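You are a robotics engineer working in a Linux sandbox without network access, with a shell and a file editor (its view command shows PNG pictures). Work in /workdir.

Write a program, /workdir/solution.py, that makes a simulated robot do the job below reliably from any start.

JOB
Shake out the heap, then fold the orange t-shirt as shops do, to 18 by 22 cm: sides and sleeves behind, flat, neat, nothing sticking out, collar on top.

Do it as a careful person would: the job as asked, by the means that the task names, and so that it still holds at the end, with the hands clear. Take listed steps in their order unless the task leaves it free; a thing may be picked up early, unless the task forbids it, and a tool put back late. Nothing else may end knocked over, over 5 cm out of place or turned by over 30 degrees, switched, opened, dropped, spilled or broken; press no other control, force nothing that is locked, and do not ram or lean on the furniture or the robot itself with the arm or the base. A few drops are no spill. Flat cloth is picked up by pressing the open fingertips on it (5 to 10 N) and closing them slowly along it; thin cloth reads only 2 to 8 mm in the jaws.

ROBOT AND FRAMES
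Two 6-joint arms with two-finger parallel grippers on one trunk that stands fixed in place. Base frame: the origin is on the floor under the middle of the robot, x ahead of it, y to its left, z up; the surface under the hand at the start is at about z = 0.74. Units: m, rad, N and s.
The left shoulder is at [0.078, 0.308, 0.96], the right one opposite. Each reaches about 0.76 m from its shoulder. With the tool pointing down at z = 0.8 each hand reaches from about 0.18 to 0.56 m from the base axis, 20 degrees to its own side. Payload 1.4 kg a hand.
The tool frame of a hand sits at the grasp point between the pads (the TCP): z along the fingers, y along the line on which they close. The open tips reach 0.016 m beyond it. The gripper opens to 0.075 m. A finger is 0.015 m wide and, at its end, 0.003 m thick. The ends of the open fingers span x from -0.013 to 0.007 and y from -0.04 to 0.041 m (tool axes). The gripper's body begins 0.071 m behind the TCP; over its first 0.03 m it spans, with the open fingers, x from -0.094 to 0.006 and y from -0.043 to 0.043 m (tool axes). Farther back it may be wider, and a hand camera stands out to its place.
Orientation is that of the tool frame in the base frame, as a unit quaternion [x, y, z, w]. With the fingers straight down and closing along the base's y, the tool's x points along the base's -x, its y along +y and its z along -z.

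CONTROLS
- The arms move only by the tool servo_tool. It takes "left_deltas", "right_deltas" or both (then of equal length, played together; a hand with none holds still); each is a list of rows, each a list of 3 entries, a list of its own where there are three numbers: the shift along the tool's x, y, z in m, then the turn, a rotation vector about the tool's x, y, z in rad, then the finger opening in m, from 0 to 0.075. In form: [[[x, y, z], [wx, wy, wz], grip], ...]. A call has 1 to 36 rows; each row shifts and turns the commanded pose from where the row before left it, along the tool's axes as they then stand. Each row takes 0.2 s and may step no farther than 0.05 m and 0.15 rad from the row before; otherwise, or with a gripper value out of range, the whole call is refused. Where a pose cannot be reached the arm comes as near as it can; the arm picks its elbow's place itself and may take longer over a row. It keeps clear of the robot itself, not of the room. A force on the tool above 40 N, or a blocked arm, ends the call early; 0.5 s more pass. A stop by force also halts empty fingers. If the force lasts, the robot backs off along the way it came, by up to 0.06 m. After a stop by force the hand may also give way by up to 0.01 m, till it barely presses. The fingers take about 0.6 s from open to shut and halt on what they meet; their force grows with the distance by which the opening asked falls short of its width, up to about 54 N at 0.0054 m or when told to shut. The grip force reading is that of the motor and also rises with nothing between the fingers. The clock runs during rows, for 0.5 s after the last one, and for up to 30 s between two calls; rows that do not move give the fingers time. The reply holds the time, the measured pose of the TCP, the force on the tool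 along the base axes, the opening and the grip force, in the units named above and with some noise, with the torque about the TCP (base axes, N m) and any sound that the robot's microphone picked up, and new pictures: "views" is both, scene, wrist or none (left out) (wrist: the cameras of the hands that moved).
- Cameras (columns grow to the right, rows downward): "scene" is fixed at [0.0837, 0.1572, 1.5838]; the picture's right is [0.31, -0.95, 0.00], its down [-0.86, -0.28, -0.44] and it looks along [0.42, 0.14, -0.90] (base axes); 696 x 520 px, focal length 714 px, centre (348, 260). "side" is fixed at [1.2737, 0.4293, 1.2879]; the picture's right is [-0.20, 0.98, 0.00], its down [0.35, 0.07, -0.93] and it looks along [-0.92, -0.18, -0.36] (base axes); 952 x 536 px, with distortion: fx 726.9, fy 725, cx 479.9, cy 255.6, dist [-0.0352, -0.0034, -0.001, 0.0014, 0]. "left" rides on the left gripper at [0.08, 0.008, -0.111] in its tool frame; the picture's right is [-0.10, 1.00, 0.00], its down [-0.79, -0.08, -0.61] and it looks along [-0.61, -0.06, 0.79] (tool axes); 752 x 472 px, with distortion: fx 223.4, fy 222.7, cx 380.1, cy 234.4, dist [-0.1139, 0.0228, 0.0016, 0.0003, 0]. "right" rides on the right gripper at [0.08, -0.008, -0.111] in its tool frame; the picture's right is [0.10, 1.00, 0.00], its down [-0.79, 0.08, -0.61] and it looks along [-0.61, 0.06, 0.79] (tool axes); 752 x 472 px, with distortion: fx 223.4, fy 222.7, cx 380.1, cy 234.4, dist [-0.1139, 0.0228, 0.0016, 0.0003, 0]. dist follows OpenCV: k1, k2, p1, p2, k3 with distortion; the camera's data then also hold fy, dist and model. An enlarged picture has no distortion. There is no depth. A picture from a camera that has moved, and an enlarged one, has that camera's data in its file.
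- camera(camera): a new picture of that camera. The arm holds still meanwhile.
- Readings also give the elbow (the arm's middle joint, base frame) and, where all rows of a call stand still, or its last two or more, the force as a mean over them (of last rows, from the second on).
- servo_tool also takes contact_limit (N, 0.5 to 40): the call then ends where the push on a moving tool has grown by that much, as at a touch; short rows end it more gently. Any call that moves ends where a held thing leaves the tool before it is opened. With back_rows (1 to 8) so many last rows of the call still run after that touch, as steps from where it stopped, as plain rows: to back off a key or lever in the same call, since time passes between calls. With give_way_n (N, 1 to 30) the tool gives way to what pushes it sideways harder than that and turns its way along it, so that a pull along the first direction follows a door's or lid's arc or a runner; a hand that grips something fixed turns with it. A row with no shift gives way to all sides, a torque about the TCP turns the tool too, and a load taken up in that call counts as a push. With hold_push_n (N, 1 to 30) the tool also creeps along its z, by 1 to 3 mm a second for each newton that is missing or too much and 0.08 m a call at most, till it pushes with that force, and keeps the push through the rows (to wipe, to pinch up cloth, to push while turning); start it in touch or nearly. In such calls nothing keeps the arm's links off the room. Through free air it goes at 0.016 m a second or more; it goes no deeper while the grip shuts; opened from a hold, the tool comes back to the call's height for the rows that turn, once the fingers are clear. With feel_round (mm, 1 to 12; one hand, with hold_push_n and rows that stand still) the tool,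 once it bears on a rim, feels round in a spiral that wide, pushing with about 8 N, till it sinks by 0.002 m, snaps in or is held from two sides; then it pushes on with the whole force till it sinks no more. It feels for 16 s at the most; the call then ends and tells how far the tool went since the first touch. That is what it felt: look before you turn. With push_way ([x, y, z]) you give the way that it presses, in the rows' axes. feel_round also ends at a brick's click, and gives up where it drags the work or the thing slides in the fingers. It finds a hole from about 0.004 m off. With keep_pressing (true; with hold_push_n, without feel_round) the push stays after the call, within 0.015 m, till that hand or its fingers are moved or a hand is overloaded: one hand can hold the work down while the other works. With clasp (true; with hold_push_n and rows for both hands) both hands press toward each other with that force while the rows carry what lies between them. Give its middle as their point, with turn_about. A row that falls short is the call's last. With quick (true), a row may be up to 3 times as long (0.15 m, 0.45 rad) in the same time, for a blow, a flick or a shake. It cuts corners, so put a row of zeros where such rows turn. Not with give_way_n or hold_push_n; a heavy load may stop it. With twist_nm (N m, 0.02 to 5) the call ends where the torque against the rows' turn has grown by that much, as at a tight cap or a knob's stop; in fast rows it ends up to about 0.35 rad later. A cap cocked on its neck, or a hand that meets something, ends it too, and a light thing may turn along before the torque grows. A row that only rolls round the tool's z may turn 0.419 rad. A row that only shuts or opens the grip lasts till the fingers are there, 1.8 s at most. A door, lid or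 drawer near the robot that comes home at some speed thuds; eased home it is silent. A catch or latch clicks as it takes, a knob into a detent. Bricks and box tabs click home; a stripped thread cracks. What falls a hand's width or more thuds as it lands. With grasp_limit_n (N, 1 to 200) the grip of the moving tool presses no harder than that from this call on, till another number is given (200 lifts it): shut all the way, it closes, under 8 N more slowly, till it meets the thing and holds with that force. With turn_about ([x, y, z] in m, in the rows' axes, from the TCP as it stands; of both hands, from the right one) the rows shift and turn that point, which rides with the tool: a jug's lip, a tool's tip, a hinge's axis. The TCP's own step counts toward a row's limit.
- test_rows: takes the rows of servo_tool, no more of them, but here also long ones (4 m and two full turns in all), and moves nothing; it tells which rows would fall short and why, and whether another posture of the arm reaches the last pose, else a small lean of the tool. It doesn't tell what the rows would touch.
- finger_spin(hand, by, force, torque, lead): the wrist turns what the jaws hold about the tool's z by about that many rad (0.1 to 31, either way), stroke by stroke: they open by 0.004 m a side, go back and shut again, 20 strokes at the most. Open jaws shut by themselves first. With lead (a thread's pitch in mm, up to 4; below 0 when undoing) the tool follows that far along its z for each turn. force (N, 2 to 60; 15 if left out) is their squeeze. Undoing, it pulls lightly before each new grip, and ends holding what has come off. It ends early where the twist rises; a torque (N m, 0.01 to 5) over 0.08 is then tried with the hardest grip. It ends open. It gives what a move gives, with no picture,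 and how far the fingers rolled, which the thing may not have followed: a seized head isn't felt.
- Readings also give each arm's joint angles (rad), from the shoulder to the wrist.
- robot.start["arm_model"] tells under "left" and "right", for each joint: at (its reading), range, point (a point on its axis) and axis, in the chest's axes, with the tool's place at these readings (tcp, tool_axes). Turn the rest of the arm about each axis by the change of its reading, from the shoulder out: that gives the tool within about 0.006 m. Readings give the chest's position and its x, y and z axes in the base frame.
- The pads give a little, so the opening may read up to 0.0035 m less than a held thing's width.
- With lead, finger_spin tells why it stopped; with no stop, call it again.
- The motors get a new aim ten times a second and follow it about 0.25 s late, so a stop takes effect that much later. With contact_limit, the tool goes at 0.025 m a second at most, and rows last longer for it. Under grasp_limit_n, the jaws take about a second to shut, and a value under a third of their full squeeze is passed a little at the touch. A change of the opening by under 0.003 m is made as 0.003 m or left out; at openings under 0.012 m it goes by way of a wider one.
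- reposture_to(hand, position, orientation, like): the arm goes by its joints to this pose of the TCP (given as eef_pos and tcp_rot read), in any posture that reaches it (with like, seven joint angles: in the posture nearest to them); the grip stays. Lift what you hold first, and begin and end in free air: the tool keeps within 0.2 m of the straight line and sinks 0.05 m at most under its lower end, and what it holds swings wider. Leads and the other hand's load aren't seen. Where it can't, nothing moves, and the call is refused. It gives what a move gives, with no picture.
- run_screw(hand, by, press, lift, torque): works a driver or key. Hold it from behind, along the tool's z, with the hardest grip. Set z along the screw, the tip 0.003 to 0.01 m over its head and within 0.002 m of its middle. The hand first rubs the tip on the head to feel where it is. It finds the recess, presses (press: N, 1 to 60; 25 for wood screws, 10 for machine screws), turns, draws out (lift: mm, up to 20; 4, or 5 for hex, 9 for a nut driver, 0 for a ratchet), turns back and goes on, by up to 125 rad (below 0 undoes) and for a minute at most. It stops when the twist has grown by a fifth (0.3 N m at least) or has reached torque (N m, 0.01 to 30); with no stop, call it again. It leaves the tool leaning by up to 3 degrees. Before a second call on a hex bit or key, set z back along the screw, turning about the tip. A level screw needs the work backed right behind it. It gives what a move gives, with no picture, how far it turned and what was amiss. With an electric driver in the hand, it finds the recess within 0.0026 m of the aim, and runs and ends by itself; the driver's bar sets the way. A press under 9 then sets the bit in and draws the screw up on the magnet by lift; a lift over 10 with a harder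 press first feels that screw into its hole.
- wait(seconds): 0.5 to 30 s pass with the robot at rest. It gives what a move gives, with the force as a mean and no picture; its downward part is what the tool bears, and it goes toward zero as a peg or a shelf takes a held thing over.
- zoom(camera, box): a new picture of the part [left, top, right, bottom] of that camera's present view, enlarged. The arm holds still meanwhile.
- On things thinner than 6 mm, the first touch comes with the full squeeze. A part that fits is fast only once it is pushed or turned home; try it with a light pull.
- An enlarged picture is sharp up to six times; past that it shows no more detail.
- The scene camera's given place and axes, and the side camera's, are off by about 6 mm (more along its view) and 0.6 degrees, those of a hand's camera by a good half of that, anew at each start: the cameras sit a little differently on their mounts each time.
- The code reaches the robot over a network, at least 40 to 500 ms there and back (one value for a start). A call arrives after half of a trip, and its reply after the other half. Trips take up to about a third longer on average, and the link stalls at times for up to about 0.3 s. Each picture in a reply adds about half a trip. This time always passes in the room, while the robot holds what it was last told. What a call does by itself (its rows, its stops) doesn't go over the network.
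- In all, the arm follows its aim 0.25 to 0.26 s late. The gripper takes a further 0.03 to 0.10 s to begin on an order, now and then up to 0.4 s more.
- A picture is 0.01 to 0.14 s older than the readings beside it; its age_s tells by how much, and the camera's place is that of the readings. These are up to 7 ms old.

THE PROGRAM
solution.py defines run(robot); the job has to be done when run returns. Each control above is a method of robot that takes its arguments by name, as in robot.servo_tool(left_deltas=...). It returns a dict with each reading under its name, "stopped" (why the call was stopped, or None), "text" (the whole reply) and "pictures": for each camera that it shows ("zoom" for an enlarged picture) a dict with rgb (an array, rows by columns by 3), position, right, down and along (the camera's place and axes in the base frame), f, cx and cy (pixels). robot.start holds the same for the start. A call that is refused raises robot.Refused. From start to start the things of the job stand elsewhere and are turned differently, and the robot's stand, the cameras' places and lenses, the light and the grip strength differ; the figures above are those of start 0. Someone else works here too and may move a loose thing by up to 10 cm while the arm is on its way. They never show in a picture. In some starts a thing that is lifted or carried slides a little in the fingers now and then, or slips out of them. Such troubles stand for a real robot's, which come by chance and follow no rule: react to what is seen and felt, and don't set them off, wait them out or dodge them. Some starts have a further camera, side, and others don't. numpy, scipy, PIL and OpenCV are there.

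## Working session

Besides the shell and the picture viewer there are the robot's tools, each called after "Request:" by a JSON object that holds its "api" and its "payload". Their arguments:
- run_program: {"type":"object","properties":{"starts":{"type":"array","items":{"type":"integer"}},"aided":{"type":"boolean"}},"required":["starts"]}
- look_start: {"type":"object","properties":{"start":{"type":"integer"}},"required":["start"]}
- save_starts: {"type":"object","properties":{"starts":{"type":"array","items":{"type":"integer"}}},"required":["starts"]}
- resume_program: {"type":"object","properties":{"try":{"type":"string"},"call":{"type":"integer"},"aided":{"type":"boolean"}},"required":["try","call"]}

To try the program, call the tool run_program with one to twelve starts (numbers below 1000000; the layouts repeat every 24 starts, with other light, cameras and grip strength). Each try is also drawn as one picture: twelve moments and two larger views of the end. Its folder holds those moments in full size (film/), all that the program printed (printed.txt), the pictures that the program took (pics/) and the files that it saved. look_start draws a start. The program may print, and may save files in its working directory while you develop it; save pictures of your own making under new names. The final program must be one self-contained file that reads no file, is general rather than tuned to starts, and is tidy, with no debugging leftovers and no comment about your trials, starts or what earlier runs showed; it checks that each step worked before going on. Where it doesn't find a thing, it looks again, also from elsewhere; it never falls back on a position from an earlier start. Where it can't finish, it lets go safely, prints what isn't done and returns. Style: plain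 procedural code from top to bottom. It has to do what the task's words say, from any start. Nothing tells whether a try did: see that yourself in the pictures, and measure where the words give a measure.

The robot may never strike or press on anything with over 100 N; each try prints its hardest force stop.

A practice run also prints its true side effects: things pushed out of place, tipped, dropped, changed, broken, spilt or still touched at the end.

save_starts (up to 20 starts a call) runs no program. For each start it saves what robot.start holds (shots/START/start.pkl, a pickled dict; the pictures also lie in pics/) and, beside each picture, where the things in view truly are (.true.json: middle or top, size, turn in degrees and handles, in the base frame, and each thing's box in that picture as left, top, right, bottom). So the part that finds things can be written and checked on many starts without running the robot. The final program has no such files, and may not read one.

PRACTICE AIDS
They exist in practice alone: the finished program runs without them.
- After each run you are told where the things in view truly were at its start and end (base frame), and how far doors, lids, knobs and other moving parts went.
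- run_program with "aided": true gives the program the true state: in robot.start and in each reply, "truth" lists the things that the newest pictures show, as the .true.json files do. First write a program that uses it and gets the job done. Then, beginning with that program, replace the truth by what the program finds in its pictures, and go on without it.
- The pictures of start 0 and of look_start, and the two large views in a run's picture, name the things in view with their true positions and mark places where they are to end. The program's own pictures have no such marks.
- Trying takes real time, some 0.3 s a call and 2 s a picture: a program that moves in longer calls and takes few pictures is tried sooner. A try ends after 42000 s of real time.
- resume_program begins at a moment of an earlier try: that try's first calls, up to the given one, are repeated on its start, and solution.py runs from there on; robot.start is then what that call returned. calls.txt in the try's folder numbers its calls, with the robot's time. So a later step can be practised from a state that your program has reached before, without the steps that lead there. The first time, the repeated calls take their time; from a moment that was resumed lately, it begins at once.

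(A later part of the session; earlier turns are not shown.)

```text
truly, parts that move: red mailer left wall top turns from 90 (shut) to 0 (open) degrees: 0 at the start, 0 to 0 on the way, 0 at the end; red mailer left outer wall turns from 90 (shut) to 0 (open) degrees: -0 at the start, -0 to -0 on the way, -0 at the end; red mailer left inner wall turns from 90 (shut) to 0 (open) degrees: 0 at the start, 0 to 0 on the way, 0 at the end; red mailer left back ear turns from 90 (shut) to 0 (open) degrees: 0 at the start, 0 to 0 on the way, 0 at the end; red mailer left front ear turns from 90 (shut) to 0 (open) degrees: -0 at the start, -0 to -0 on the way, -0 at the end; red mailer back wall turns from 90 (shut) to 0 (open) degrees: -0 at the start, -0 to -0 on the way, -0 at the end; red mailer left lid wing turns from 90 (shut) to 0 (open) degrees: 0 at the start, 0 to 0 on the way, 0 at the end; red mailer front wall turns from 90 (shut) to 0 (open) degrees: 0 at the start, 0 to 0 on the way, 0 at the end
The shirt is shaken out and folded to 0.182 by 0.234 m.

start 182: the program ran to its end; ended at 522 s after 204 calls; force stops 0; side effects: none; picture: runs/038_start182/film.png
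truly, at the start (base frame, m): orange t-shirt middle [0.423, 0.269, 0.772], its own corners (two of the hem, then the upper outer ends) [[0.344, 0.265, 0.741], [0.416, 0.274, 0.741], [0.472, 0.171, 0.741], [0.368, 0.346, 0.741]], the middle of its top edge [0.507, 0.247, 0.745], 21% lying open; red mailer left inner wall middle [0.34, -0.258, 0.741], turned to 0.0 degrees (shut 90.0, open 0.0); red mailer left wall top middle [0.34, -0.293, 0.741], turned to 0.0 degrees (shut 90.0, open 0.0); red mailer left outer wall middle [0.34, -0.329, 0.741], turned to -0.0 degrees (shut 90.0, open 0.0); red mailer left front ear middle [0.255, -0.341, 0.741], turned to -0.0 degrees (shut 90.0, open 0.0); enamel basin middle [0.646, -0.064, 0.78], turned -92.0 degrees; red mailer left back ear middle [0.425, -0.341, 0.741], turned to 0.0 degrees (shut 90.0, open 0.0)
truly, at the end (base frame, m): orange t-shirt middle [0.332, -0.022, 0.752], its own corners (two of the hem, then the upper outer ends) [[0.403, -0.124, 0.751], [0.293, -0.107, 0.746], [0.391, -0.063, 0.764], [0.289, -0.042, 0.748]], the middle of its top edge [0.31, -0.111, 0.753], 26% lying open; red mailer left inner wall middle [0.34, -0.258, 0.741], turned to 0.0 degrees (shut 90.0, open 0.0); red mailer left wall top middle [0.34, -0.293, 0.741], turned to 0.0 degrees (shut 90.0, open 0.0); red mailer left outer wall middle [0.34, -0.329, 0.741], turned to -0.0 degrees (shut 90.0, open 0.0); enamel basin middle [0.646, -0.064, 0.78], turned -92.0 degrees; red mailer left front ear middle [0.255, -0.341, 0.741], turned to -0.0 degrees (shut 90.0, open 0.0); red mailer left back ear middle [0.425, -0.341, 0.741], turned to 0.0 degrees (shut 90.0, open 0.0); red mailer left lid wing middle [0.511, -0.349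, 0.741], turned to 0.0 degrees (shut 90.0, open 0.0)
truly, parts that move: red mailer left inner wall turns from 90 (shut) to 0 (open) degrees: 0 at the start, 0 to 0 on the way, 0 at the end; red mailer left wall top turns from 90 (shut) to 0 (open) degrees: 0 at the start, 0 to 0 on the way, 0 at the end; red mailer left outer wall turns from 90 (shut) to 0 (open) degrees: -0 at the start, -0 to -0 on the way, -0 at the end; red mailer left front ear turns from 90 (shut) to 0 (open) degrees: -0 at the start, -0 to -0 on the way, -0 at the end; red mailer left back ear turns from 90 (shut) to 0 (open) degrees: 0 at the start, 0 to 0 on the way, 0 at the end; red mailer left lid wing turns from 90 (shut) to 0 (open) degrees: 0 at the start, 0 to 0 on the way, 0 at the end; red mailer front wall turns from 90 (shut) to 0 (open) degrees: 0 at the start, 0 to 0 on the way, 0 at the end; red mailer back wall turns from 90 (shut) to 0 (open) degrees: -0 at the start, -0 to -0 on the way, -0 at the end
The shirt is shaken out and folded to 0.192 by 0.220 m.

start 183: the program ran to its end; ended at 247 s after 97 calls; force stops 0; side effects: none; picture: runs/038_start183/film.png
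truly, at the start (base frame, m): orange t-shirt middle [0.373, 0.319, 0.772], its own corners (two of the hem, then the upper outer ends) [[0.294, 0.315, 0.741], [0.366, 0.324, 0.741], [0.422, 0.221, 0.741], [0.318, 0.396, 0.741]], the middle of its top edge [0.457, 0.297, 0.745], 21% lying open; red mailer left inner wall middle [0.29, -0.208, 0.741], turned to 0.0 degrees (shut 90.0, open 0.0); red mailer left wall top middle [0.29, -0.243, 0.741], turned to 0.0 degrees (shut 90.0, open 0.0); enamel basin middle [0.587, -0.022, 0.78], turned -90.0 degrees; red mailer left outer wall middle [0.29, -0.279, 0.741], turned to -0.0 degrees (shut 90.0, open 0.0); red mailer left front ear middle [0.205, -0.291, 0.741], turned to -0.0 degrees (shut 90.0, open 0.0); red mailer left back ear middle [0.375, -0.291, 0.741], turned to 0.0 degrees (shut 90.0, open 0.0)
truly, at the end (base frame, m): orange t-shirt middle [0.327, -0.043, 0.752], its own corners (two of the hem, then the upper outer ends) [[0.403, -0.155, 0.747], [0.316, -0.136, 0.747], [0.378, -0.084, 0.752], [0.257, -0.039, 0.749]], the middle of its top edge [0.309, -0.148, 0.749], 26% lying open; red mailer left inner wall middle [0.29, -0.208, 0.741], turned to 0.0 degrees (shut 90.0, open 0.0); red mailer left wall top middle [0.29, -0.243, 0.741], turned to 0.0 degrees (shut 90.0, open 0.0); red mailer left outer wall middle [0.29, -0.279, 0.741], turned to -0.0 degrees (shut 90.0, open 0.0); enamel basin middle [0.587, -0.022, 0.78], turned -90.0 degrees; red mailer left back ear middle [0.375, -0.291, 0.741], turned to 0.0 degrees (shut 90.0, open 0.0); red mailer left lid wing middle [0.461, -0.299, 0.741], turned to 0.0 degrees (shut 90.0, open 0.0); red mailer back wall middle [0.377, -0.4, 0.741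], turned to -0.0 degrees (shut 90.0, open 0.0)
truly, parts that move: red mailer left inner wall turns from 90 (shut) to 0 (open) degrees: 0 at the start, 0 to 0 on the way, 0 at the end; red mailer left wall top turns from 90 (shut) to 0 (open) degrees: 0 at the start, 0 to 0 on the way, 0 at the end; red mailer left outer wall turns from 90 (shut) to 0 (open) degrees: -0 at the start, -0 to -0 on the way, -0 at the end; red mailer left front ear turns from 90 (shut) to 0 (open) degrees: -0 at the start, -0 to -0 on the way, -0 at the end; red mailer left back ear turns from 90 (shut) to 0 (open) degrees: 0 at the start, 0 to 0 on the way, 0 at the end; red mailer left lid wing turns from 90 (shut) to 0 (open) degrees: 0 at the start, 0 to 0 on the way, 0 at the end; red mailer back wall turns from 90 (shut) to 0 (open) degrees: -0 at the start, -0 to -0 on the way, -0 at the end; red mailer front wall turns from 90 (shut) to 0 (open) degrees: 0 at the start, 0 to 0 on the way, 0 at the end
The shirt is shaken out and folded to 0.188 by 0.224 m.
```

```bash
cd /workdir; ls runs | tail -20; ls runs/038_start172; cmp solution.py dev/final.py && echo same; wc -l solution.py
```

```text
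034_start167
034_start168
034_start169
034_start170
034_start171
035_start160
036_start160
037_start160
038_start172
038_start173
038_start174
038_start175
038_start176
038_start177
038_start178
038_start179
038_start180
038_start181
038_start182
038_start183
calls.txt
film
film.png
pics
printed.txt
solution.py
same
1278 solution.py
```

```bash
cd /workdir; for d in runs/038_*; do echo $d; cat $d/printed.txt; ls $d/film | tr '\n' ' '; echo; ls $d/pics/*.png | tail -5 | tr '\n' ' '; echo; done
```

```text
runs/038_start172
The shirt is shaken out and folded to 0.190 by 0.222 m.
00_0s.png 01_24s.png 02_48s.png 03_75s.png 04_103s.png 05_127s.png 06_154s.png 07_189s.png 08_228s.png 09_279s.png 10_338s.png 11_406s.png 
runs/038_start172/pics/178_right.png runs/038_start172/pics/179_left.png runs/038_start172/pics/179_right.png runs/038_start172/pics/184_left.png runs/038_start172/pics/184_right.png 
runs/038_start173
The shirt is shaken out and folded to 0.182 by 0.224 m.
00_0s.png 01_20s.png 02_36s.png 03_52s.png 04_71s.png 05_89s.png 06_113s.png 07_131s.png 08_154s.png 09_181s.png 10_209s.png 11_252s.png 
runs/038_start173/pics/112_right.png runs/038_start173/pics/113_left.png runs/038_start173/pics/113_right.png runs/038_start173/pics/118_left.png runs/038_start173/pics/118_right.png 
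runs/038_start174
The shirt is shaken out and folded to 0.200 by 0.234 m.
00_0s.png 01_25s.png 02_44s.png 03_70s.png 04_91s.png 05_112s.png 06_137s.png 07_162s.png 08_194s.png 09_235s.png 10_266s.png 11_321s.png 
runs/038_start174/pics/132_right.png runs/038_start174/pics/134_left.png runs/038_start174/pics/134_right.png runs/038_start174/pics/139_left.png runs/038_start174/pics/139_right.png 
runs/038_start175
The shirt is shaken out and folded to 0.196 by 0.220 m.
00_0s.png 01_20s.png 02_36s.png 03_55s.png 04_74s.png 05_89s.png 06_107s.png 07_125s.png 08_141s.png 09_163s.png 10_193s.png 11_234s.png 
runs/038_start175/pics/106_right.png runs/038_start175/pics/113_left.png runs/038_start175/pics/113_right.png runs/038_start175/pics/118_left.png runs/038_start175/pics/118_right.png 
runs/038_start176
The shirt is shaken out and folded to 0.194 by 0.220 m.
00_0s.png 01_45s.png 02_111s.png 03_161s.png 04_240s.png 05_325s.png 06_443s.png 07_491s.png 08_572s.png 09_656s.png 10_763s.png 11_862s.png 
runs/038_start176/pics/415_right.png runs/038_start176/pics/416_left.png runs/038_start176/pics/416_right.png runs/038_start176/pics/421_left.png runs/038_start176/pics/421_right.png 
runs/038_start177
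The shirt is shaken out and folded to 0.196 by 0.222 m.
00_0s.png 01_20s.png 02_36s.png 03_57s.png 04_78s.png 05_96s.png 06_113s.png 07_140s.png 08_162s.png 09_188s.png 10_216s.png 11_262s.png 
runs/038_start177/pics/111_right.png runs/038_start177/pics/112_left.png runs/038_start177/pics/112_right.png runs/038_start177/pics/117_left.png runs/038_start177/pics/117_right.png 
runs/038_start178
The shirt is shaken out and folded to 0.184 by 0.228 m.
00_0s.png 01_19s.png 02_34s.png 03_51s.png 04_70s.png 05_90s.png 06_110s.png 07_128s.png 08_145s.png 09_170s.png 10_198s.png 11_241s.png 
runs/038_start178/pics/112_right.png runs/038_start178/pics/113_left.png runs/038_start178/pics/113_right.png runs/038_start178/pics/118_left.png runs/038_start178/pics/118_right.png 
runs/038_start179
The shirt is shaken out and folded to 0.186 by 0.232 m.
00_0s.png 01_19s.png 02_35s.png 03_51s.png 04_69s.png 05_85s.png 06_110s.png 07_126s.png 08_148s.png 09_172s.png 10_199s.png 11_240s.png 
runs/038_start179/pics/112_right.png runs/038_start179/pics/113_left.png runs/038_start179/pics/113_right.png runs/038_start179/pics/118_left.png runs/038_start179/pics/118_right.png 
runs/038_start180
The shirt is shaken out and folded to 0.184 by 0.222 m.
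00_0s.png 01_19s.png 02_34s.png 03_50s.png 04_67s.png 05_88s.png 06_105s.png 07_123s.png 08_144s.png 09_169s.png 10_195s.png 11_236s.png 
runs/038_start180/pics/110_right.png runs/038_start180/pics/111_left.png runs/038_start180/pics/111_right.png runs/038_start180/pics/116_left.png runs/038_start180/pics/116_right.png 
runs/038_start181
The shirt is shaken out and folded to 0.182 by 0.234 m.
00_0s.png 01_21s.png 02_38s.png 03_56s.png 04_73s.png 05_93s.png 06_118s.png 07_139s.png 08_158s.png 09_180s.png 10_215s.png 11_255s.png 
runs/038_start181/pics/110_right.png runs/038_start181/pics/111_left.png runs/038_start181/pics/111_right.png runs/038_start181/pics/116_left.png runs/038_start181/pics/116_right.png 
runs/038_start182
The shirt is shaken out and folded to 0.192 by 0.220 m.
00_0s.png 01_38s.png 02_61s.png 03_96s.png 04_139s.png 05_187s.png 06_232s.png 07_295s.png 08_363s.png 09_436s.png 10_466s.png 11_522s.png 
runs/038_start182/pics/229_right.png runs/038_start182/pics/230_left.png runs/038_start182/pics/230_right.png runs/038_start182/pics/235_left.png runs/038_start182/pics/235_right.png 
runs/038_start183
The shirt is shaken out and folded to 0.188 by 0.224 m.
00_0s.png 01_18s.png 02_35s.png 03_57s.png 04_75s.png 05_91s.png 06_109s.png 07_125s.png 08_148s.png 09_172s.png 10_204s.png 11_247s.png 
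runs/038_start183/pics/116_right.png runs/038_start183/pics/117_left.png runs/038_start183/pics/117_right.png runs/038_start183/pics/122_left.png runs/038_start183/pics/122_right.png 
```

View /workdir/runs/038_start174/film.png

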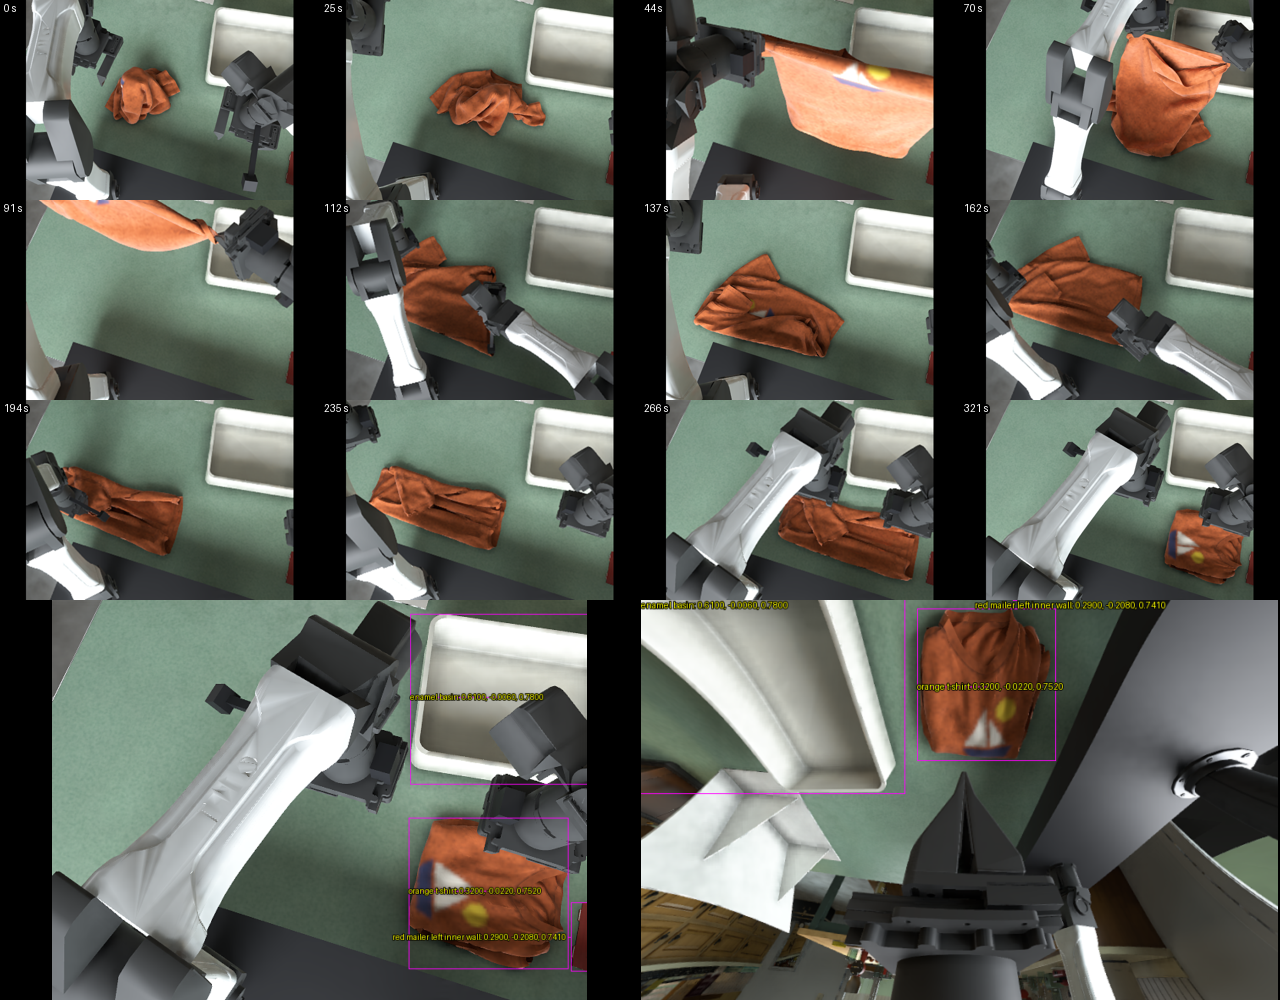

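```bash
cd /workdir/dev; cat vis.py; sed -n 1,200p pk.py; cat ../runs/038_start174/pics/139_left.json | head -40
```

```text
import numpy as np, cv2, json, pickle
def load(path):
    d=json.load(open(path+'.json')); d['rgb']=cv2.imread(path+'.png')[:,:,::-1].copy()
    for k in ('position','right','down','along'): d[k]=np.array(d[k])
    return d
def project(pic,P):
    d=np.asarray(P,float)-pic['position']
    z=d@pic['along']; zz=np.where(z>1e-3,z,1e-3); x=d@pic['right']/zz; y=d@pic['down']/zz
    r2=x*x+y*y; ok=(z>1e-3)&(r2<6)
    if 'dist' in pic and pic['dist'] is not None:
        k1,k2,p1,p2,k3=pic['dist']; s=1+k1*r2+k2*r2*r2+k3*r2**3
        x,y=x*s+2*p1*x*y+p2*(r2+2*x*x), y*s+p1*(r2+2*y*y)+2*p2*x*y
    uv=np.stack([pic['cx']+pic['f']*x,pic['cy']+pic.get('fy',pic['f'])*y],-1)
    uv[~ok]=-1e4
    return uv
X1,X0,Y1,Y0=0.9,0.0,0.8,-0.4
def top(pic,res=0.002,z=0.741):
    xs=np.arange(X1,X0,-res); ys=np.arange(Y1,Y0,-res)
    X,Y=np.meshgrid(xs,ys,indexing='ij')
    uv=project(pic,np.stack([X,Y,np.full_like(X,z)],-1)).astype(np.float32)-0.5
    return cv2.remap(pic['rgb'],uv[...,0],uv[...,1],cv2.INTER_LINEAR)
def px(p,res=0.002): return (int(round((Y1-p[1])/res)),int(round((X1-p[0])/res)))
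def grid(im,res=0.002):
    im=im.copy()
    for x in np.arange(X0,X1,0.1):
        for y in np.arange(Y0,Y1,0.1): cv2.circle(im,px((x,y),res),1,(255,255,0),-1)
        cv2.putText(im,f'{x:.1f}',(0,px((x,0),res)[1]),0,0.4,(255,255,0),1)
    for y in np.arange(Y0,Y1,0.1): cv2.putText(im,f'{y:.1f}',(px((0,y),res)[0]-10,10),0,0.4,(255,255,0),1)
    return im
def sheet(ims,cols,name,scale=1):
    H=max(i.shape[0] for i in ims);W=max(i.shape[1] for i in ims)
    rows=(len(ims)+cols-1)//cols
    o=np.zeros((rows*H,cols*W,3),np.uint8)
    for i,x in enumerate(ims): o[i//cols*H:i//cols*H+x.shape[0],i%cols*W:i%cols*W+x.shape[1]]=x
    if scale!=1: o=cv2.resize(o,None,fx=scale,fy=scale,interpolation=cv2.INTER_AREA)
    cv2.imwrite('/workdir/view/'+name,o[:,:,::-1])
from snaps import *
ims=[]
for run in sorted(glob.glob('/workdir/runs/%s_start*'%sys.argv[1])):
    R=[r for r in records(run) if 'packet' in r['tag']]
    ims+=[draw(r,(0.19,0.47,-0.22,0.13),0.001) for r in R[-int(sys.argv[2]):]]
sheet(ims,int(sys.argv[3]),'a.png',1)
{"position": [0.3339, 0.3414, 1.0938], "right": [0.9953, -0.0955, 0.0185], "down": [-0.0761, -0.6454, 0.7601], "along": [-0.0607, -0.7578, -0.6496], "f": 223.4, "cx": 380.1, "cy": 234.4, "fy": 222.7, "dist": [-0.1139, 0.0228, 0.0016, 0.0003, 0], "model": "radial", "age_s": 0.045}
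```

```bash
cd /workdir; sed -n 1,420p solution.py
```

```text
"""Shakes out a heaped t-shirt and folds it as shops do. Lengths are in m, in the base frame."""
import re
from contextlib import suppress
from itertools import product

import cv2
import numpy as np
from scipy.ndimage import distance_transform_edt
from scipy.spatial.distance import cdist
from scipy.spatial.transform import Rotation

HANDS = ("left", "right")
ARM_BASE = {"left": np.array([0.06, 0.3]), "right": np.array([0.06, -0.3])}
TABLE = 0.74
FINGERTIP = 0.016
UP = np.array([0.0, 0.0, 1.0])

CELL = 0.002
GRID_ORIGIN = np.array([0.04, -0.40])
GRID_SHAPE = (400, 660)
GRID = GRID_ORIGIN + CELL * np.stack(np.indices(GRID_SHAPE), -1)

aim = {}      # hand -> the commanded position, orientation and opening
reading = {}  # the newest readings
droop = {}    # hand -> how far it truly is turned from its reading, in the wrist's axes
shift = {}    # hand -> how far it truly is from its reading, near the table
cast = {}     # camera -> the table's tint in its pictures
table = {}    # the map of the table's speckle, and where the table is free


class Setback(Exception):
    """A step did not work."""


class Disarray(Setback):
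    """The shirt lies so that it has to be shaken out anew."""


def unit(vector):
    return vector / np.linalg.norm(vector)


def direction(angle):
    return np.array([np.cos(angle), np.sin(angle)])


def angle_of(vector):
    return np.arctan2(vector[1], vector[0])


def turn(vector):
    return Rotation.from_rotvec(vector).as_matrix()


def at(xy, z):
    return np.array([xy[0], xy[1], z])


# ---------------------------------------------------------------- arms

def facing(heading, tilt=0.0):
    """Fingers down, closing across the heading, their tips tilted toward it."""
    return Rotation.from_euler("ZY", [heading, np.pi - tilt]).as_matrix()


def wrist_angles(hand, position, orientation):
    """The tool's pitch in the arm's plane, its lean out of that plane, and its roll."""
    x, y, z = orientation.T
    out = at(unit((position - 0.166 * z - 0.044 * x)[:2] - ARM_BASE[hand]), 0)
    pitch = np.arctan2(z @ out, -z[2])
    back = -out * np.cos(pitch) - UP * np.sin(pitch)
    return np.array([pitch, np.arcsin(z @ np.cross(UP, out)), np.arctan2(-back @ y, back @ x)])


def tool_axes(hand, position, pitch, lean, roll):
    """The orientation that these wrist angles give at this position."""
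    out = position[:2] - ARM_BASE[hand]
    aside = 0.166 * np.sin(lean) + 0.044 * np.sin(roll) * np.cos(lean)
    azimuth = angle_of(out) - np.arcsin(np.clip(aside / np.linalg.norm(out), -1, 1))
    return Rotation.from_euler("ZY", [azimuth, np.pi - pitch]).as_matrix() @ \
        Rotation.from_euler("XZ", [-lean, roll]).as_matrix()


def reach_margin(hand, position, pitch, lean, roll):
    """Above zero where the arm reaches the pose; the pitch may be an array."""
    aside = 0.166 * np.sin(lean) + 0.044 * np.sin(roll) * np.cos(lean)
    along = 0.074 + 0.166 * np.cos(lean) - 0.044 * np.sin(roll) * np.sin(lean)
    back = 0.044 * np.cos(roll)
    radius = np.sqrt(max(np.sum((position[:2] - ARM_BASE[hand]) ** 2) - aside ** 2, 0))
    out = radius - along * np.sin(pitch) + back * np.cos(pitch) - 0.02
    up = position[2] + along * np.cos(pitch) + back * np.sin(pitch) - 0.96
    distance = np.hypot(out, up)
    upper, fore, d = 0.264, 0.2522, np.clip(distance, 0.02, 0.516)
    shoulder = np.arctan2(out, up) - np.arccos((upper ** 2 + d ** 2 - fore ** 2) / (2 * upper * d))
    elbow = np.pi + 0.24 - np.arccos((upper ** 2 + fore ** 2 - d ** 2) / (2 * upper * fore))
    wrist = np.pi - pitch - shoulder - elbow
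    return np.min([(0.504 - distance) * 10, 1.49 - abs(wrist), 3.0 - elbow, 2.0 - shoulder, shoulder + 1.45], 0)


def reachable(hand, position, angles):
    """These wrist angles, with the pitch changed as little as the arm needs to get there."""
    pitches = angles[0] + np.array(sorted(np.arange(-95, 96) * 0.02, key=abs))
    margins = reach_margin(hand, position, pitches, *angles[1:])
    return np.array([pitches[np.argmax(np.minimum(margins, 0))], angles[1], np.clip(angles[2], -2.0, 2.0)])


def path_to(hand, start, goal, fractions):
    """Reachable poses along the straight line from one aim to the next."""
    first = wrist_angles(hand, *start[:2])
    last = reachable(hand, goal[0], wrist_angles(hand, *goal[:2]))
    poses = []
    for f in fractions:
        position = start[0] + f * (goal[0] - start[0])
        angles = reachable(hand, position, first + f * (last - first))
        poses.append((position, tool_axes(hand, position, *angles), start[2] + f * (goal[2] - start[2])))
    return poses


def rows_through(poses):
    """The rows of servo_tool that lead through these poses."""
    return [[(a[1].T @ (b[0] - a[0])).tolist(), Rotation.from_matrix(a[1].T @ b[1]).as_rotvec().tolist(),
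             float(np.clip(b[2], 0, 0.075))] for a, b in zip(poses, poses[1:])]


def to(position=None, orientation=None, opening=None):
    """A hand's next aim; what is left out stays."""
    return None if position is None else np.array(position, float), orientation, opening


def take_readings(reply):
    reading.update({key: value for key, value in reply.items() if key != "pictures"})


def measured(hand):
    return np.array(reading[hand + "_eef_pos"]), Rotation.from_quat(reading[hand + "_tcp_rot"]).as_matrix()


def move(robot, *waypoints, step=0.048, views="none", lag=0.04, **options):
    """Moves through waypoints, each {hand: to(...)}, and gives the last reply's pictures."""
    hands = [hand for hand in HANDS if any(hand in waypoint for waypoint in waypoints)]
    poses = {hand: [aim[hand]] for hand in hands}
    widest_turn = 0.44 if options.get("quick") else 0.147
    for waypoint in waypoints:
        starts = {hand: poses[hand][-1] for hand in hands}
        goals = {hand: [old if new is None else new for old, new in zip(starts[hand], waypoint.get(hand, to()))]
                 for hand in hands}
        count = max(1, *(int(np.linalg.norm(goals[h][0] - starts[h][0]) / step + 0.99) for h in hands))
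        for _ in range(8):
            legs = {h: path_to(h, starts[h], goals[h], np.arange(1, count + 1) / count) for h in hands}
            widest = max(np.linalg.norm(row[1]) for h in hands for row in rows_through([starts[h]] + legs[h]))
            if widest < widest_turn:
                break
            count = int(count * min(widest / widest_turn, 4) + 1)
        for hand in hands:
            poses[hand] += legs[hand]
    rows = {hand: rows_through(poses[hand]) for hand in hands}
    done, total = 0, len(rows[hands[0]])
    while done < total:
        last = min(done + 36, total)
        try:
            reply = robot.servo_tool(views=views if last == total else "none", **options,
                                     **{hand + "_deltas": rows[hand][done:last] for hand in hands})
        except robot.Refused as refusal:
            raise Setback("a move was refused: %s" % refusal)
        take_readings(reply)
        short = re.search(r"out of reach.*?row (\d+)", reply["text"])  # a row that falls short is the call's last
        done = min(done + max(int(short[1]), 1), last) if short else last
        aim.update({hand: poses[hand][done] for hand in hands})
        astray = max(np.linalg.norm(measured(hand)[0] - aim[hand][0]) for hand in hands)
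        if reply["stopped"] or astray > lag:
            aim.update({hand: measured(hand) + aim[hand][2:] for hand in hands})
            raise Setback(reply["stopped"] or "a hand fell short of its aim")
    return reply["pictures"]


def renew_aims(hands, slack):
    """A hand at rest in free air is near its aim. Where it isn't, a stop has shifted the robot's own aim."""
    for hand in hands:
        position, orientation = measured(hand)
        twist = Rotation.from_matrix(orientation.T @ aim[hand][1]).magnitude()
        if np.linalg.norm(position - aim[hand][0]) > slack or twist > 0.035:
            aim[hand] = position, orientation, aim[hand][2]


# ---------------------------------------------------------------- pictures

def project(view, points):
    """The pixels at which a view shows these points; far outside it for points that it can't show."""
    rays = (points - view["position"]).astype(np.float32) @ view["axes"].astype(np.float32)
    depth = np.maximum(rays[..., 2], 1e-3)
    x, y = rays[..., 0] / depth, rays[..., 1] / depth
    r2 = np.minimum(x * x + y * y, 6)
    k1, k2, p1, p2, k3 = map(float, view.get("dist", np.zeros(5)))
    radial = 1 + r2 * (k1 + r2 * (k2 + r2 * k3))
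    u = view["cx"] + view["f"] * (x * radial + 2 * p1 * x * y + p2 * (r2 + 2 * x * x))
    v = view["cy"] + view.get("fy", view["f"]) * (y * radial + p1 * (r2 + 2 * y * y) + 2 * p2 * x * y)
    return np.stack([np.where(r2 < 6, u, -1e3), v], -1) - 0.5


def place_view(view, error):
    """Puts a view's camera where it truly is: turned about its pivot and shifted by the six errors."""
    rotation = turn(error[:3])
    view["error"] = error
    view["axes"] = rotation @ view["read_axes"]
    view["position"] = view["pivot"] + rotation @ (view["read_position"] - view["pivot"]) + error[3:]


def tints_of(image):
    """How magenta and how warm each pixel is, and the logarithm of its brightness."""
    red, green, blue = cv2.split(np.log(image.astype(np.float32) + 3))
    return cv2.merge([red + blue - 2 * green, red - blue]), np.maximum(red, green)


def table_tint(camera, image):
    """The tint that the green table has in this camera."""
    tints, light = tints_of(cv2.blur(image, (4, 4))[::6, ::6])
    tints = tints[light > 3.8]
    if camera not in cast:
        cast[camera] = np.median(tints[tints[:, 0] < np.percentile(tints[:, 0], 25)], 0)
    for _ in range(3):
        alike = tints[np.linalg.norm(tints - cast[camera], axis=1) < 0.12]
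        if len(alike) > 800:
            cast[camera] = np.median(alike, 0)
    return cast[camera]


def new_view(camera, picture):
    """A picture with its camera's place as far as it is known so far."""
    view = dict(picture, camera=camera, table_tint=table_tint(camera, picture["rgb"]),
                arms=np.concatenate([arm_balls(hand) for hand in HANDS]), read_position=np.array(picture["position"]),
                read_axes=np.array([picture[key] for key in ("right", "down", "along")]).T)
    if camera in HANDS:
        view["pivot"], orientation = measured(camera)
        view["wrist"] = wrist_axes(camera, view["pivot"], orientation)
        view["doubt"] = np.array([0.025 if "texture" in table else 0.06] * 3 + [0.005] * 3)
        view["guess"] = np.r_[view["wrist"] @ droop[camera], 0, 0, 0]
    else:
        view["pivot"] = view["read_position"]
        view["doubt"] = np.array([0.01] * 3 + [0.007] * 3)
        view["guess"] = table.get("scene_error", np.zeros(6))
    place_view(view, view["guess"])
    return view


def arm_balls(hand):
    """Balls (x, y, z, radius) that cover an arm from its fingertips to its elbow."""
    position, orientation = measured(hand)
    gripper = np.array([(0, 0, 0.005), (-0.03, 0, -0.08), (-0.09, 0, -0.12), (-0.02, 0, -0.17)])
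    gripper = position + gripper @ orientation.T
    joints = np.vstack([gripper, gripper[-1] + 0.07 * UP, reading[hand + "_elbow"]])
    joints = np.c_[joints, (0.015, 0.06, 0.06, 0.08, 0.08, 0.07)]
    return np.concatenate([np.linspace(a, b, 6) for a, b in zip(joints, joints[1:])])


def hidden(view):
    """Where on the grid an arm may stand between the camera and the table."""
    coarse = GRID[2::4, 2::4]
    rays = np.dstack([coarse, np.full(coarse.shape[:2], TABLE)]) - view["position"]
    centres, radii = view["arms"][:, :3] - view["position"], view["arms"][:, 3]
    ahead = rays @ centres.T / np.linalg.norm(rays, axis=2, keepdims=True)
    behind_ball = (ahead > 0) & (np.sum(centres ** 2, 1) - ahead ** 2 < radii ** 2)
    return cv2.resize(behind_ball.any(2).astype(np.uint8), GRID_SHAPE[::-1]) > 0


def wrist_axes(hand, position, orientation):
    """The tool's axes without its roll."""
    return orientation @ turn([0, 0, -wrist_angles(hand, position, orientation)[2]])


def from_above(view, height=0.0):
    """The view's picture laid on the grid, for things of this height."""
    coarse = GRID[1::4, 1::4] + CELL / 2
    pixels = project(view, np.dstack([coarse, np.full(coarse.shape[:2], TABLE + height)]))
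    pixels = cv2.resize(pixels.astype(np.float32), GRID_SHAPE[::-1])
    return cv2.remap(view["rgb"], pixels, None, cv2.INTER_LINEAR)


def disc(radius):
    return cv2.getStructuringElement(cv2.MORPH_ELLIPSE, (2 * round(radius / CELL) + 1,) * 2)


def shaped(mask, operation, radius):
    return cv2.morphologyEx(mask.astype(np.uint8), operation, disc(radius)) > 0


def colours(view, height=0.0):
    """Masks, on the grid, of the bare table and of the orange cloth."""
    tints, light = tints_of(cv2.GaussianBlur(from_above(view, height), (0, 0), 0.7))
    magenta, warmth = cv2.split(tints - view["table_tint"])
    bare = (abs(magenta) < 0.15) & (abs(warmth) < 0.3) & (light > 3.3)
    return bare, (warmth > 0.55) & (magenta > 0.05) & (magenta < np.minimum(0.82 * warmth, 0.85)) & (light > 3.3)


def speckle(view):
    """The table's fine texture in this view, and how much each cell of it is worth."""
    image = from_above(view)
    bare = shaped(shaped(colours(view)[0], cv2.MORPH_CLOSE, 0.002), cv2.MORPH_ERODE, 0.006).astype(np.float32)
    light = np.log(image.sum(2, dtype=np.float32) + 10)
    ground = cv2.GaussianBlur(light * bare, (0, 0), 3) / (cv2.GaussianBlur(bare, (0, 0), 3) + 1e-6)
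    texture = np.clip(cv2.GaussianBlur(light, (0, 0), 0.8) - ground, -0.03, 0.03) * bare
    height = view["position"][2] - TABLE
    pixel = (np.sum((GRID - view["position"][:2]) ** 2, -1) + height ** 2) / height / view["f"]
    return texture, (bare * (pixel < 0.006) / (1 + (pixel / CELL) ** 4)).astype(np.float32)


def matches(first, second, search):
    """Pairs of points at which two speckle maps show the same spot of the table."""
    half, reach = 14, round(search / CELL)
    cover = [cv2.blur((worth > 0).astype(np.float32), (2 * half + 1,) * 2) for _, worth in (first, second)]
    edge, pairs = half + reach, []
    spots = np.argwhere(((cover[0] > 0.9) & (cover[1] > 0.7))[edge:-edge:14, edge:-edge:14]) * 14 + edge
    for i, j in spots[::len(spots) // 120 + 1]:
        score = cv2.matchTemplate(second[0][i - edge:i + edge + 1, j - edge:j + edge + 1],
                                  first[0][i - half:i + half + 1, j - half:j + half + 1], cv2.TM_CCOEFF_NORMED)
        _, best, _, (b, a) = cv2.minMaxLoc(score)
        if best > 0.28 + 3 * search and 0 < a < 2 * reach and 0 < b < 2 * reach:
            before, after = score[[a - 1, a], [b, b - 1]], score[[a + 1, a], [b, b + 1]]
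            peak = (after - before) / (2 * (2 * best - before - after) + 1e-9)
            pairs.append([GRID[i, j], GRID[i, j] + CELL * (peak + (a - reach, b - reach))])
    return np.array(pairs).reshape(-1, 2, 2)


def on_table(view, rays):
    """Where rays of a view meet the table, and how these points move with its six errors."""
    rays = rays @ view["axes"].T
    points = view["position"] + rays * (TABLE - view["position"][2]) / rays[:, 2:]
    arms = points - view["pivot"] - view["error"][3:]
    motion = np.stack([np.cross(axis, arms) for axis in np.eye(3)] + [arms * 0 + axis for axis in np.eye(3)], -1)
    return points[:, :2], motion[:, :2] - (rays[:, :2] / rays[:, 2:])[..., None] * motion[:, 2:]


def rays_to(view, points):
    return (np.c_[points, np.full(len(points), TABLE)] - view["position"]) @ view["axes"]


def align(views, search):
    """Corrects the cameras' places so that the table's speckle agrees with the map, or else among the views."""
    maps = [speckle(view) for view in views]
    if "texture" in table:
        known = (table["texture"] / (table["worth"] + 1e-6), table["worth"])
        links = [(a, None, matches(maps[a], known, search)) for a in range(len(views))]
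    else:
        links = [(a, b, matches(maps[a], maps[b], search)) for a in range(len(views)) for b in range(a)]
    links = [(a, b, rays_to(views[a], pairs[:, 0]), pairs[:, 1] if b is None else rays_to(views[b], pairs[:, 1]))
             for a, b, pairs in links if len(pairs) > 4]
    prior = np.concatenate([view["doubt"] for view in views]) ** -2.0
    for tolerance in np.geomspace(search / 2, 0.001, 8):
        normal, gradient = np.diag(prior), prior * np.concatenate([view["error"] - view["guess"] for view in views])
        agreed = np.zeros(len(views))
        for a, b, rays, other in links:
            slope = np.zeros((len(rays), 2, len(views), 6))
            points, slope[:, :, a] = on_table(views[a], rays)
            if b is not None:
                other, motion = on_table(views[b], other)
                slope[:, :, b] = -motion
            gaps = points - other
            trust = 1 / (1 + np.sum(gaps ** 2, 1) / tolerance ** 2)
            agreed[[a, a if b is None else b]] += np.sum(trust > 0.3)
            slope = slope.reshape(gaps.size, -1)
            weighted = slope.T * np.repeat(trust, 2) / 0.002 ** 2
            normal, gradient = normal + weighted @ slope, gradient + weighted @ gaps.ravel()
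        for view, change in zip(views, np.linalg.solve(normal, gradient).reshape(-1, 6)):
            place_view(view, view["error"] - change)
    for view, count in zip(views, agreed):
        view["agreed"] = count


def remember(view):
    """Adds an aligned view to the map of the table and to what is known of its camera."""
    texture, worth = speckle(view)
    table["texture"] = table.get("texture", 0) + texture * worth
    table["worth"] = table.get("worth", 0) + worth
    if view["camera"] in HANDS:
        droop[view["camera"]] = view["wrist"].T @ view["error"][:3]
    else:
        table["scene_error"] = view["error"]


def views_of(pictures):
    """The pictures of a reply, each with its camera's true place."""
    views = [new_view(camera, picture) for camera, picture in pictures.items()]
    for view in (view for view in views if view["camera"] in HANDS):
        for searches in ((0.02,), (0.05, 0.02)):
            place_view(view, view["guess"])
            for search in searches:
                align([view], search)
            if view["agreed"] >= 20:
                remember(view)
                break
        if view["agreed"] < 8:
            place_view(view, view["guess"])
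    return views


def shirt_mask(views, height=0.003):
    """The shirt's outline from above: what some view shows orange and none shows bare, its print filled in."""
    seen = [colours(view, height) for view in views]
    bare = np.any([shaped(masks[0] & ~hidden(view), cv2.MORPH_OPEN, 0.002) for view, masks in zip(views, seen)], 0)
    cloth = np.any([masks[1] for masks in seen], 0) & ~bare & table["top"]
    outlines = cv2.findContours(shaped(cloth, cv2.MORPH_OPEN, 0.002).astype(np.uint8), cv2.RETR_EXTERNAL,
                                cv2.CHAIN_APPROX_SIMPLE)[0]
    mask = np.zeros(GRID_SHAPE, np.uint8)
    if outlines:
        cv2.drawContours(mask, [max(outlines, key=cv2.contourArea)], 0, 1, -1)
    return (mask > 0) & ~bare


def hull_of(mask):
    hull = np.zeros(GRID_SHAPE, np.uint8)
    if mask.any():
        cv2.fillConvexPoly(hull, cv2.convexHull(cv2.findNonZero(mask.astype(np.uint8))), 1)
    return hull > 0


def chart_table(views):
    """Aligns the first views with each other and notes where the table is."""
    for search in (0.05, 0.014, 0.008):
        align(views, search)
    for view in views:
        remember(view)
```

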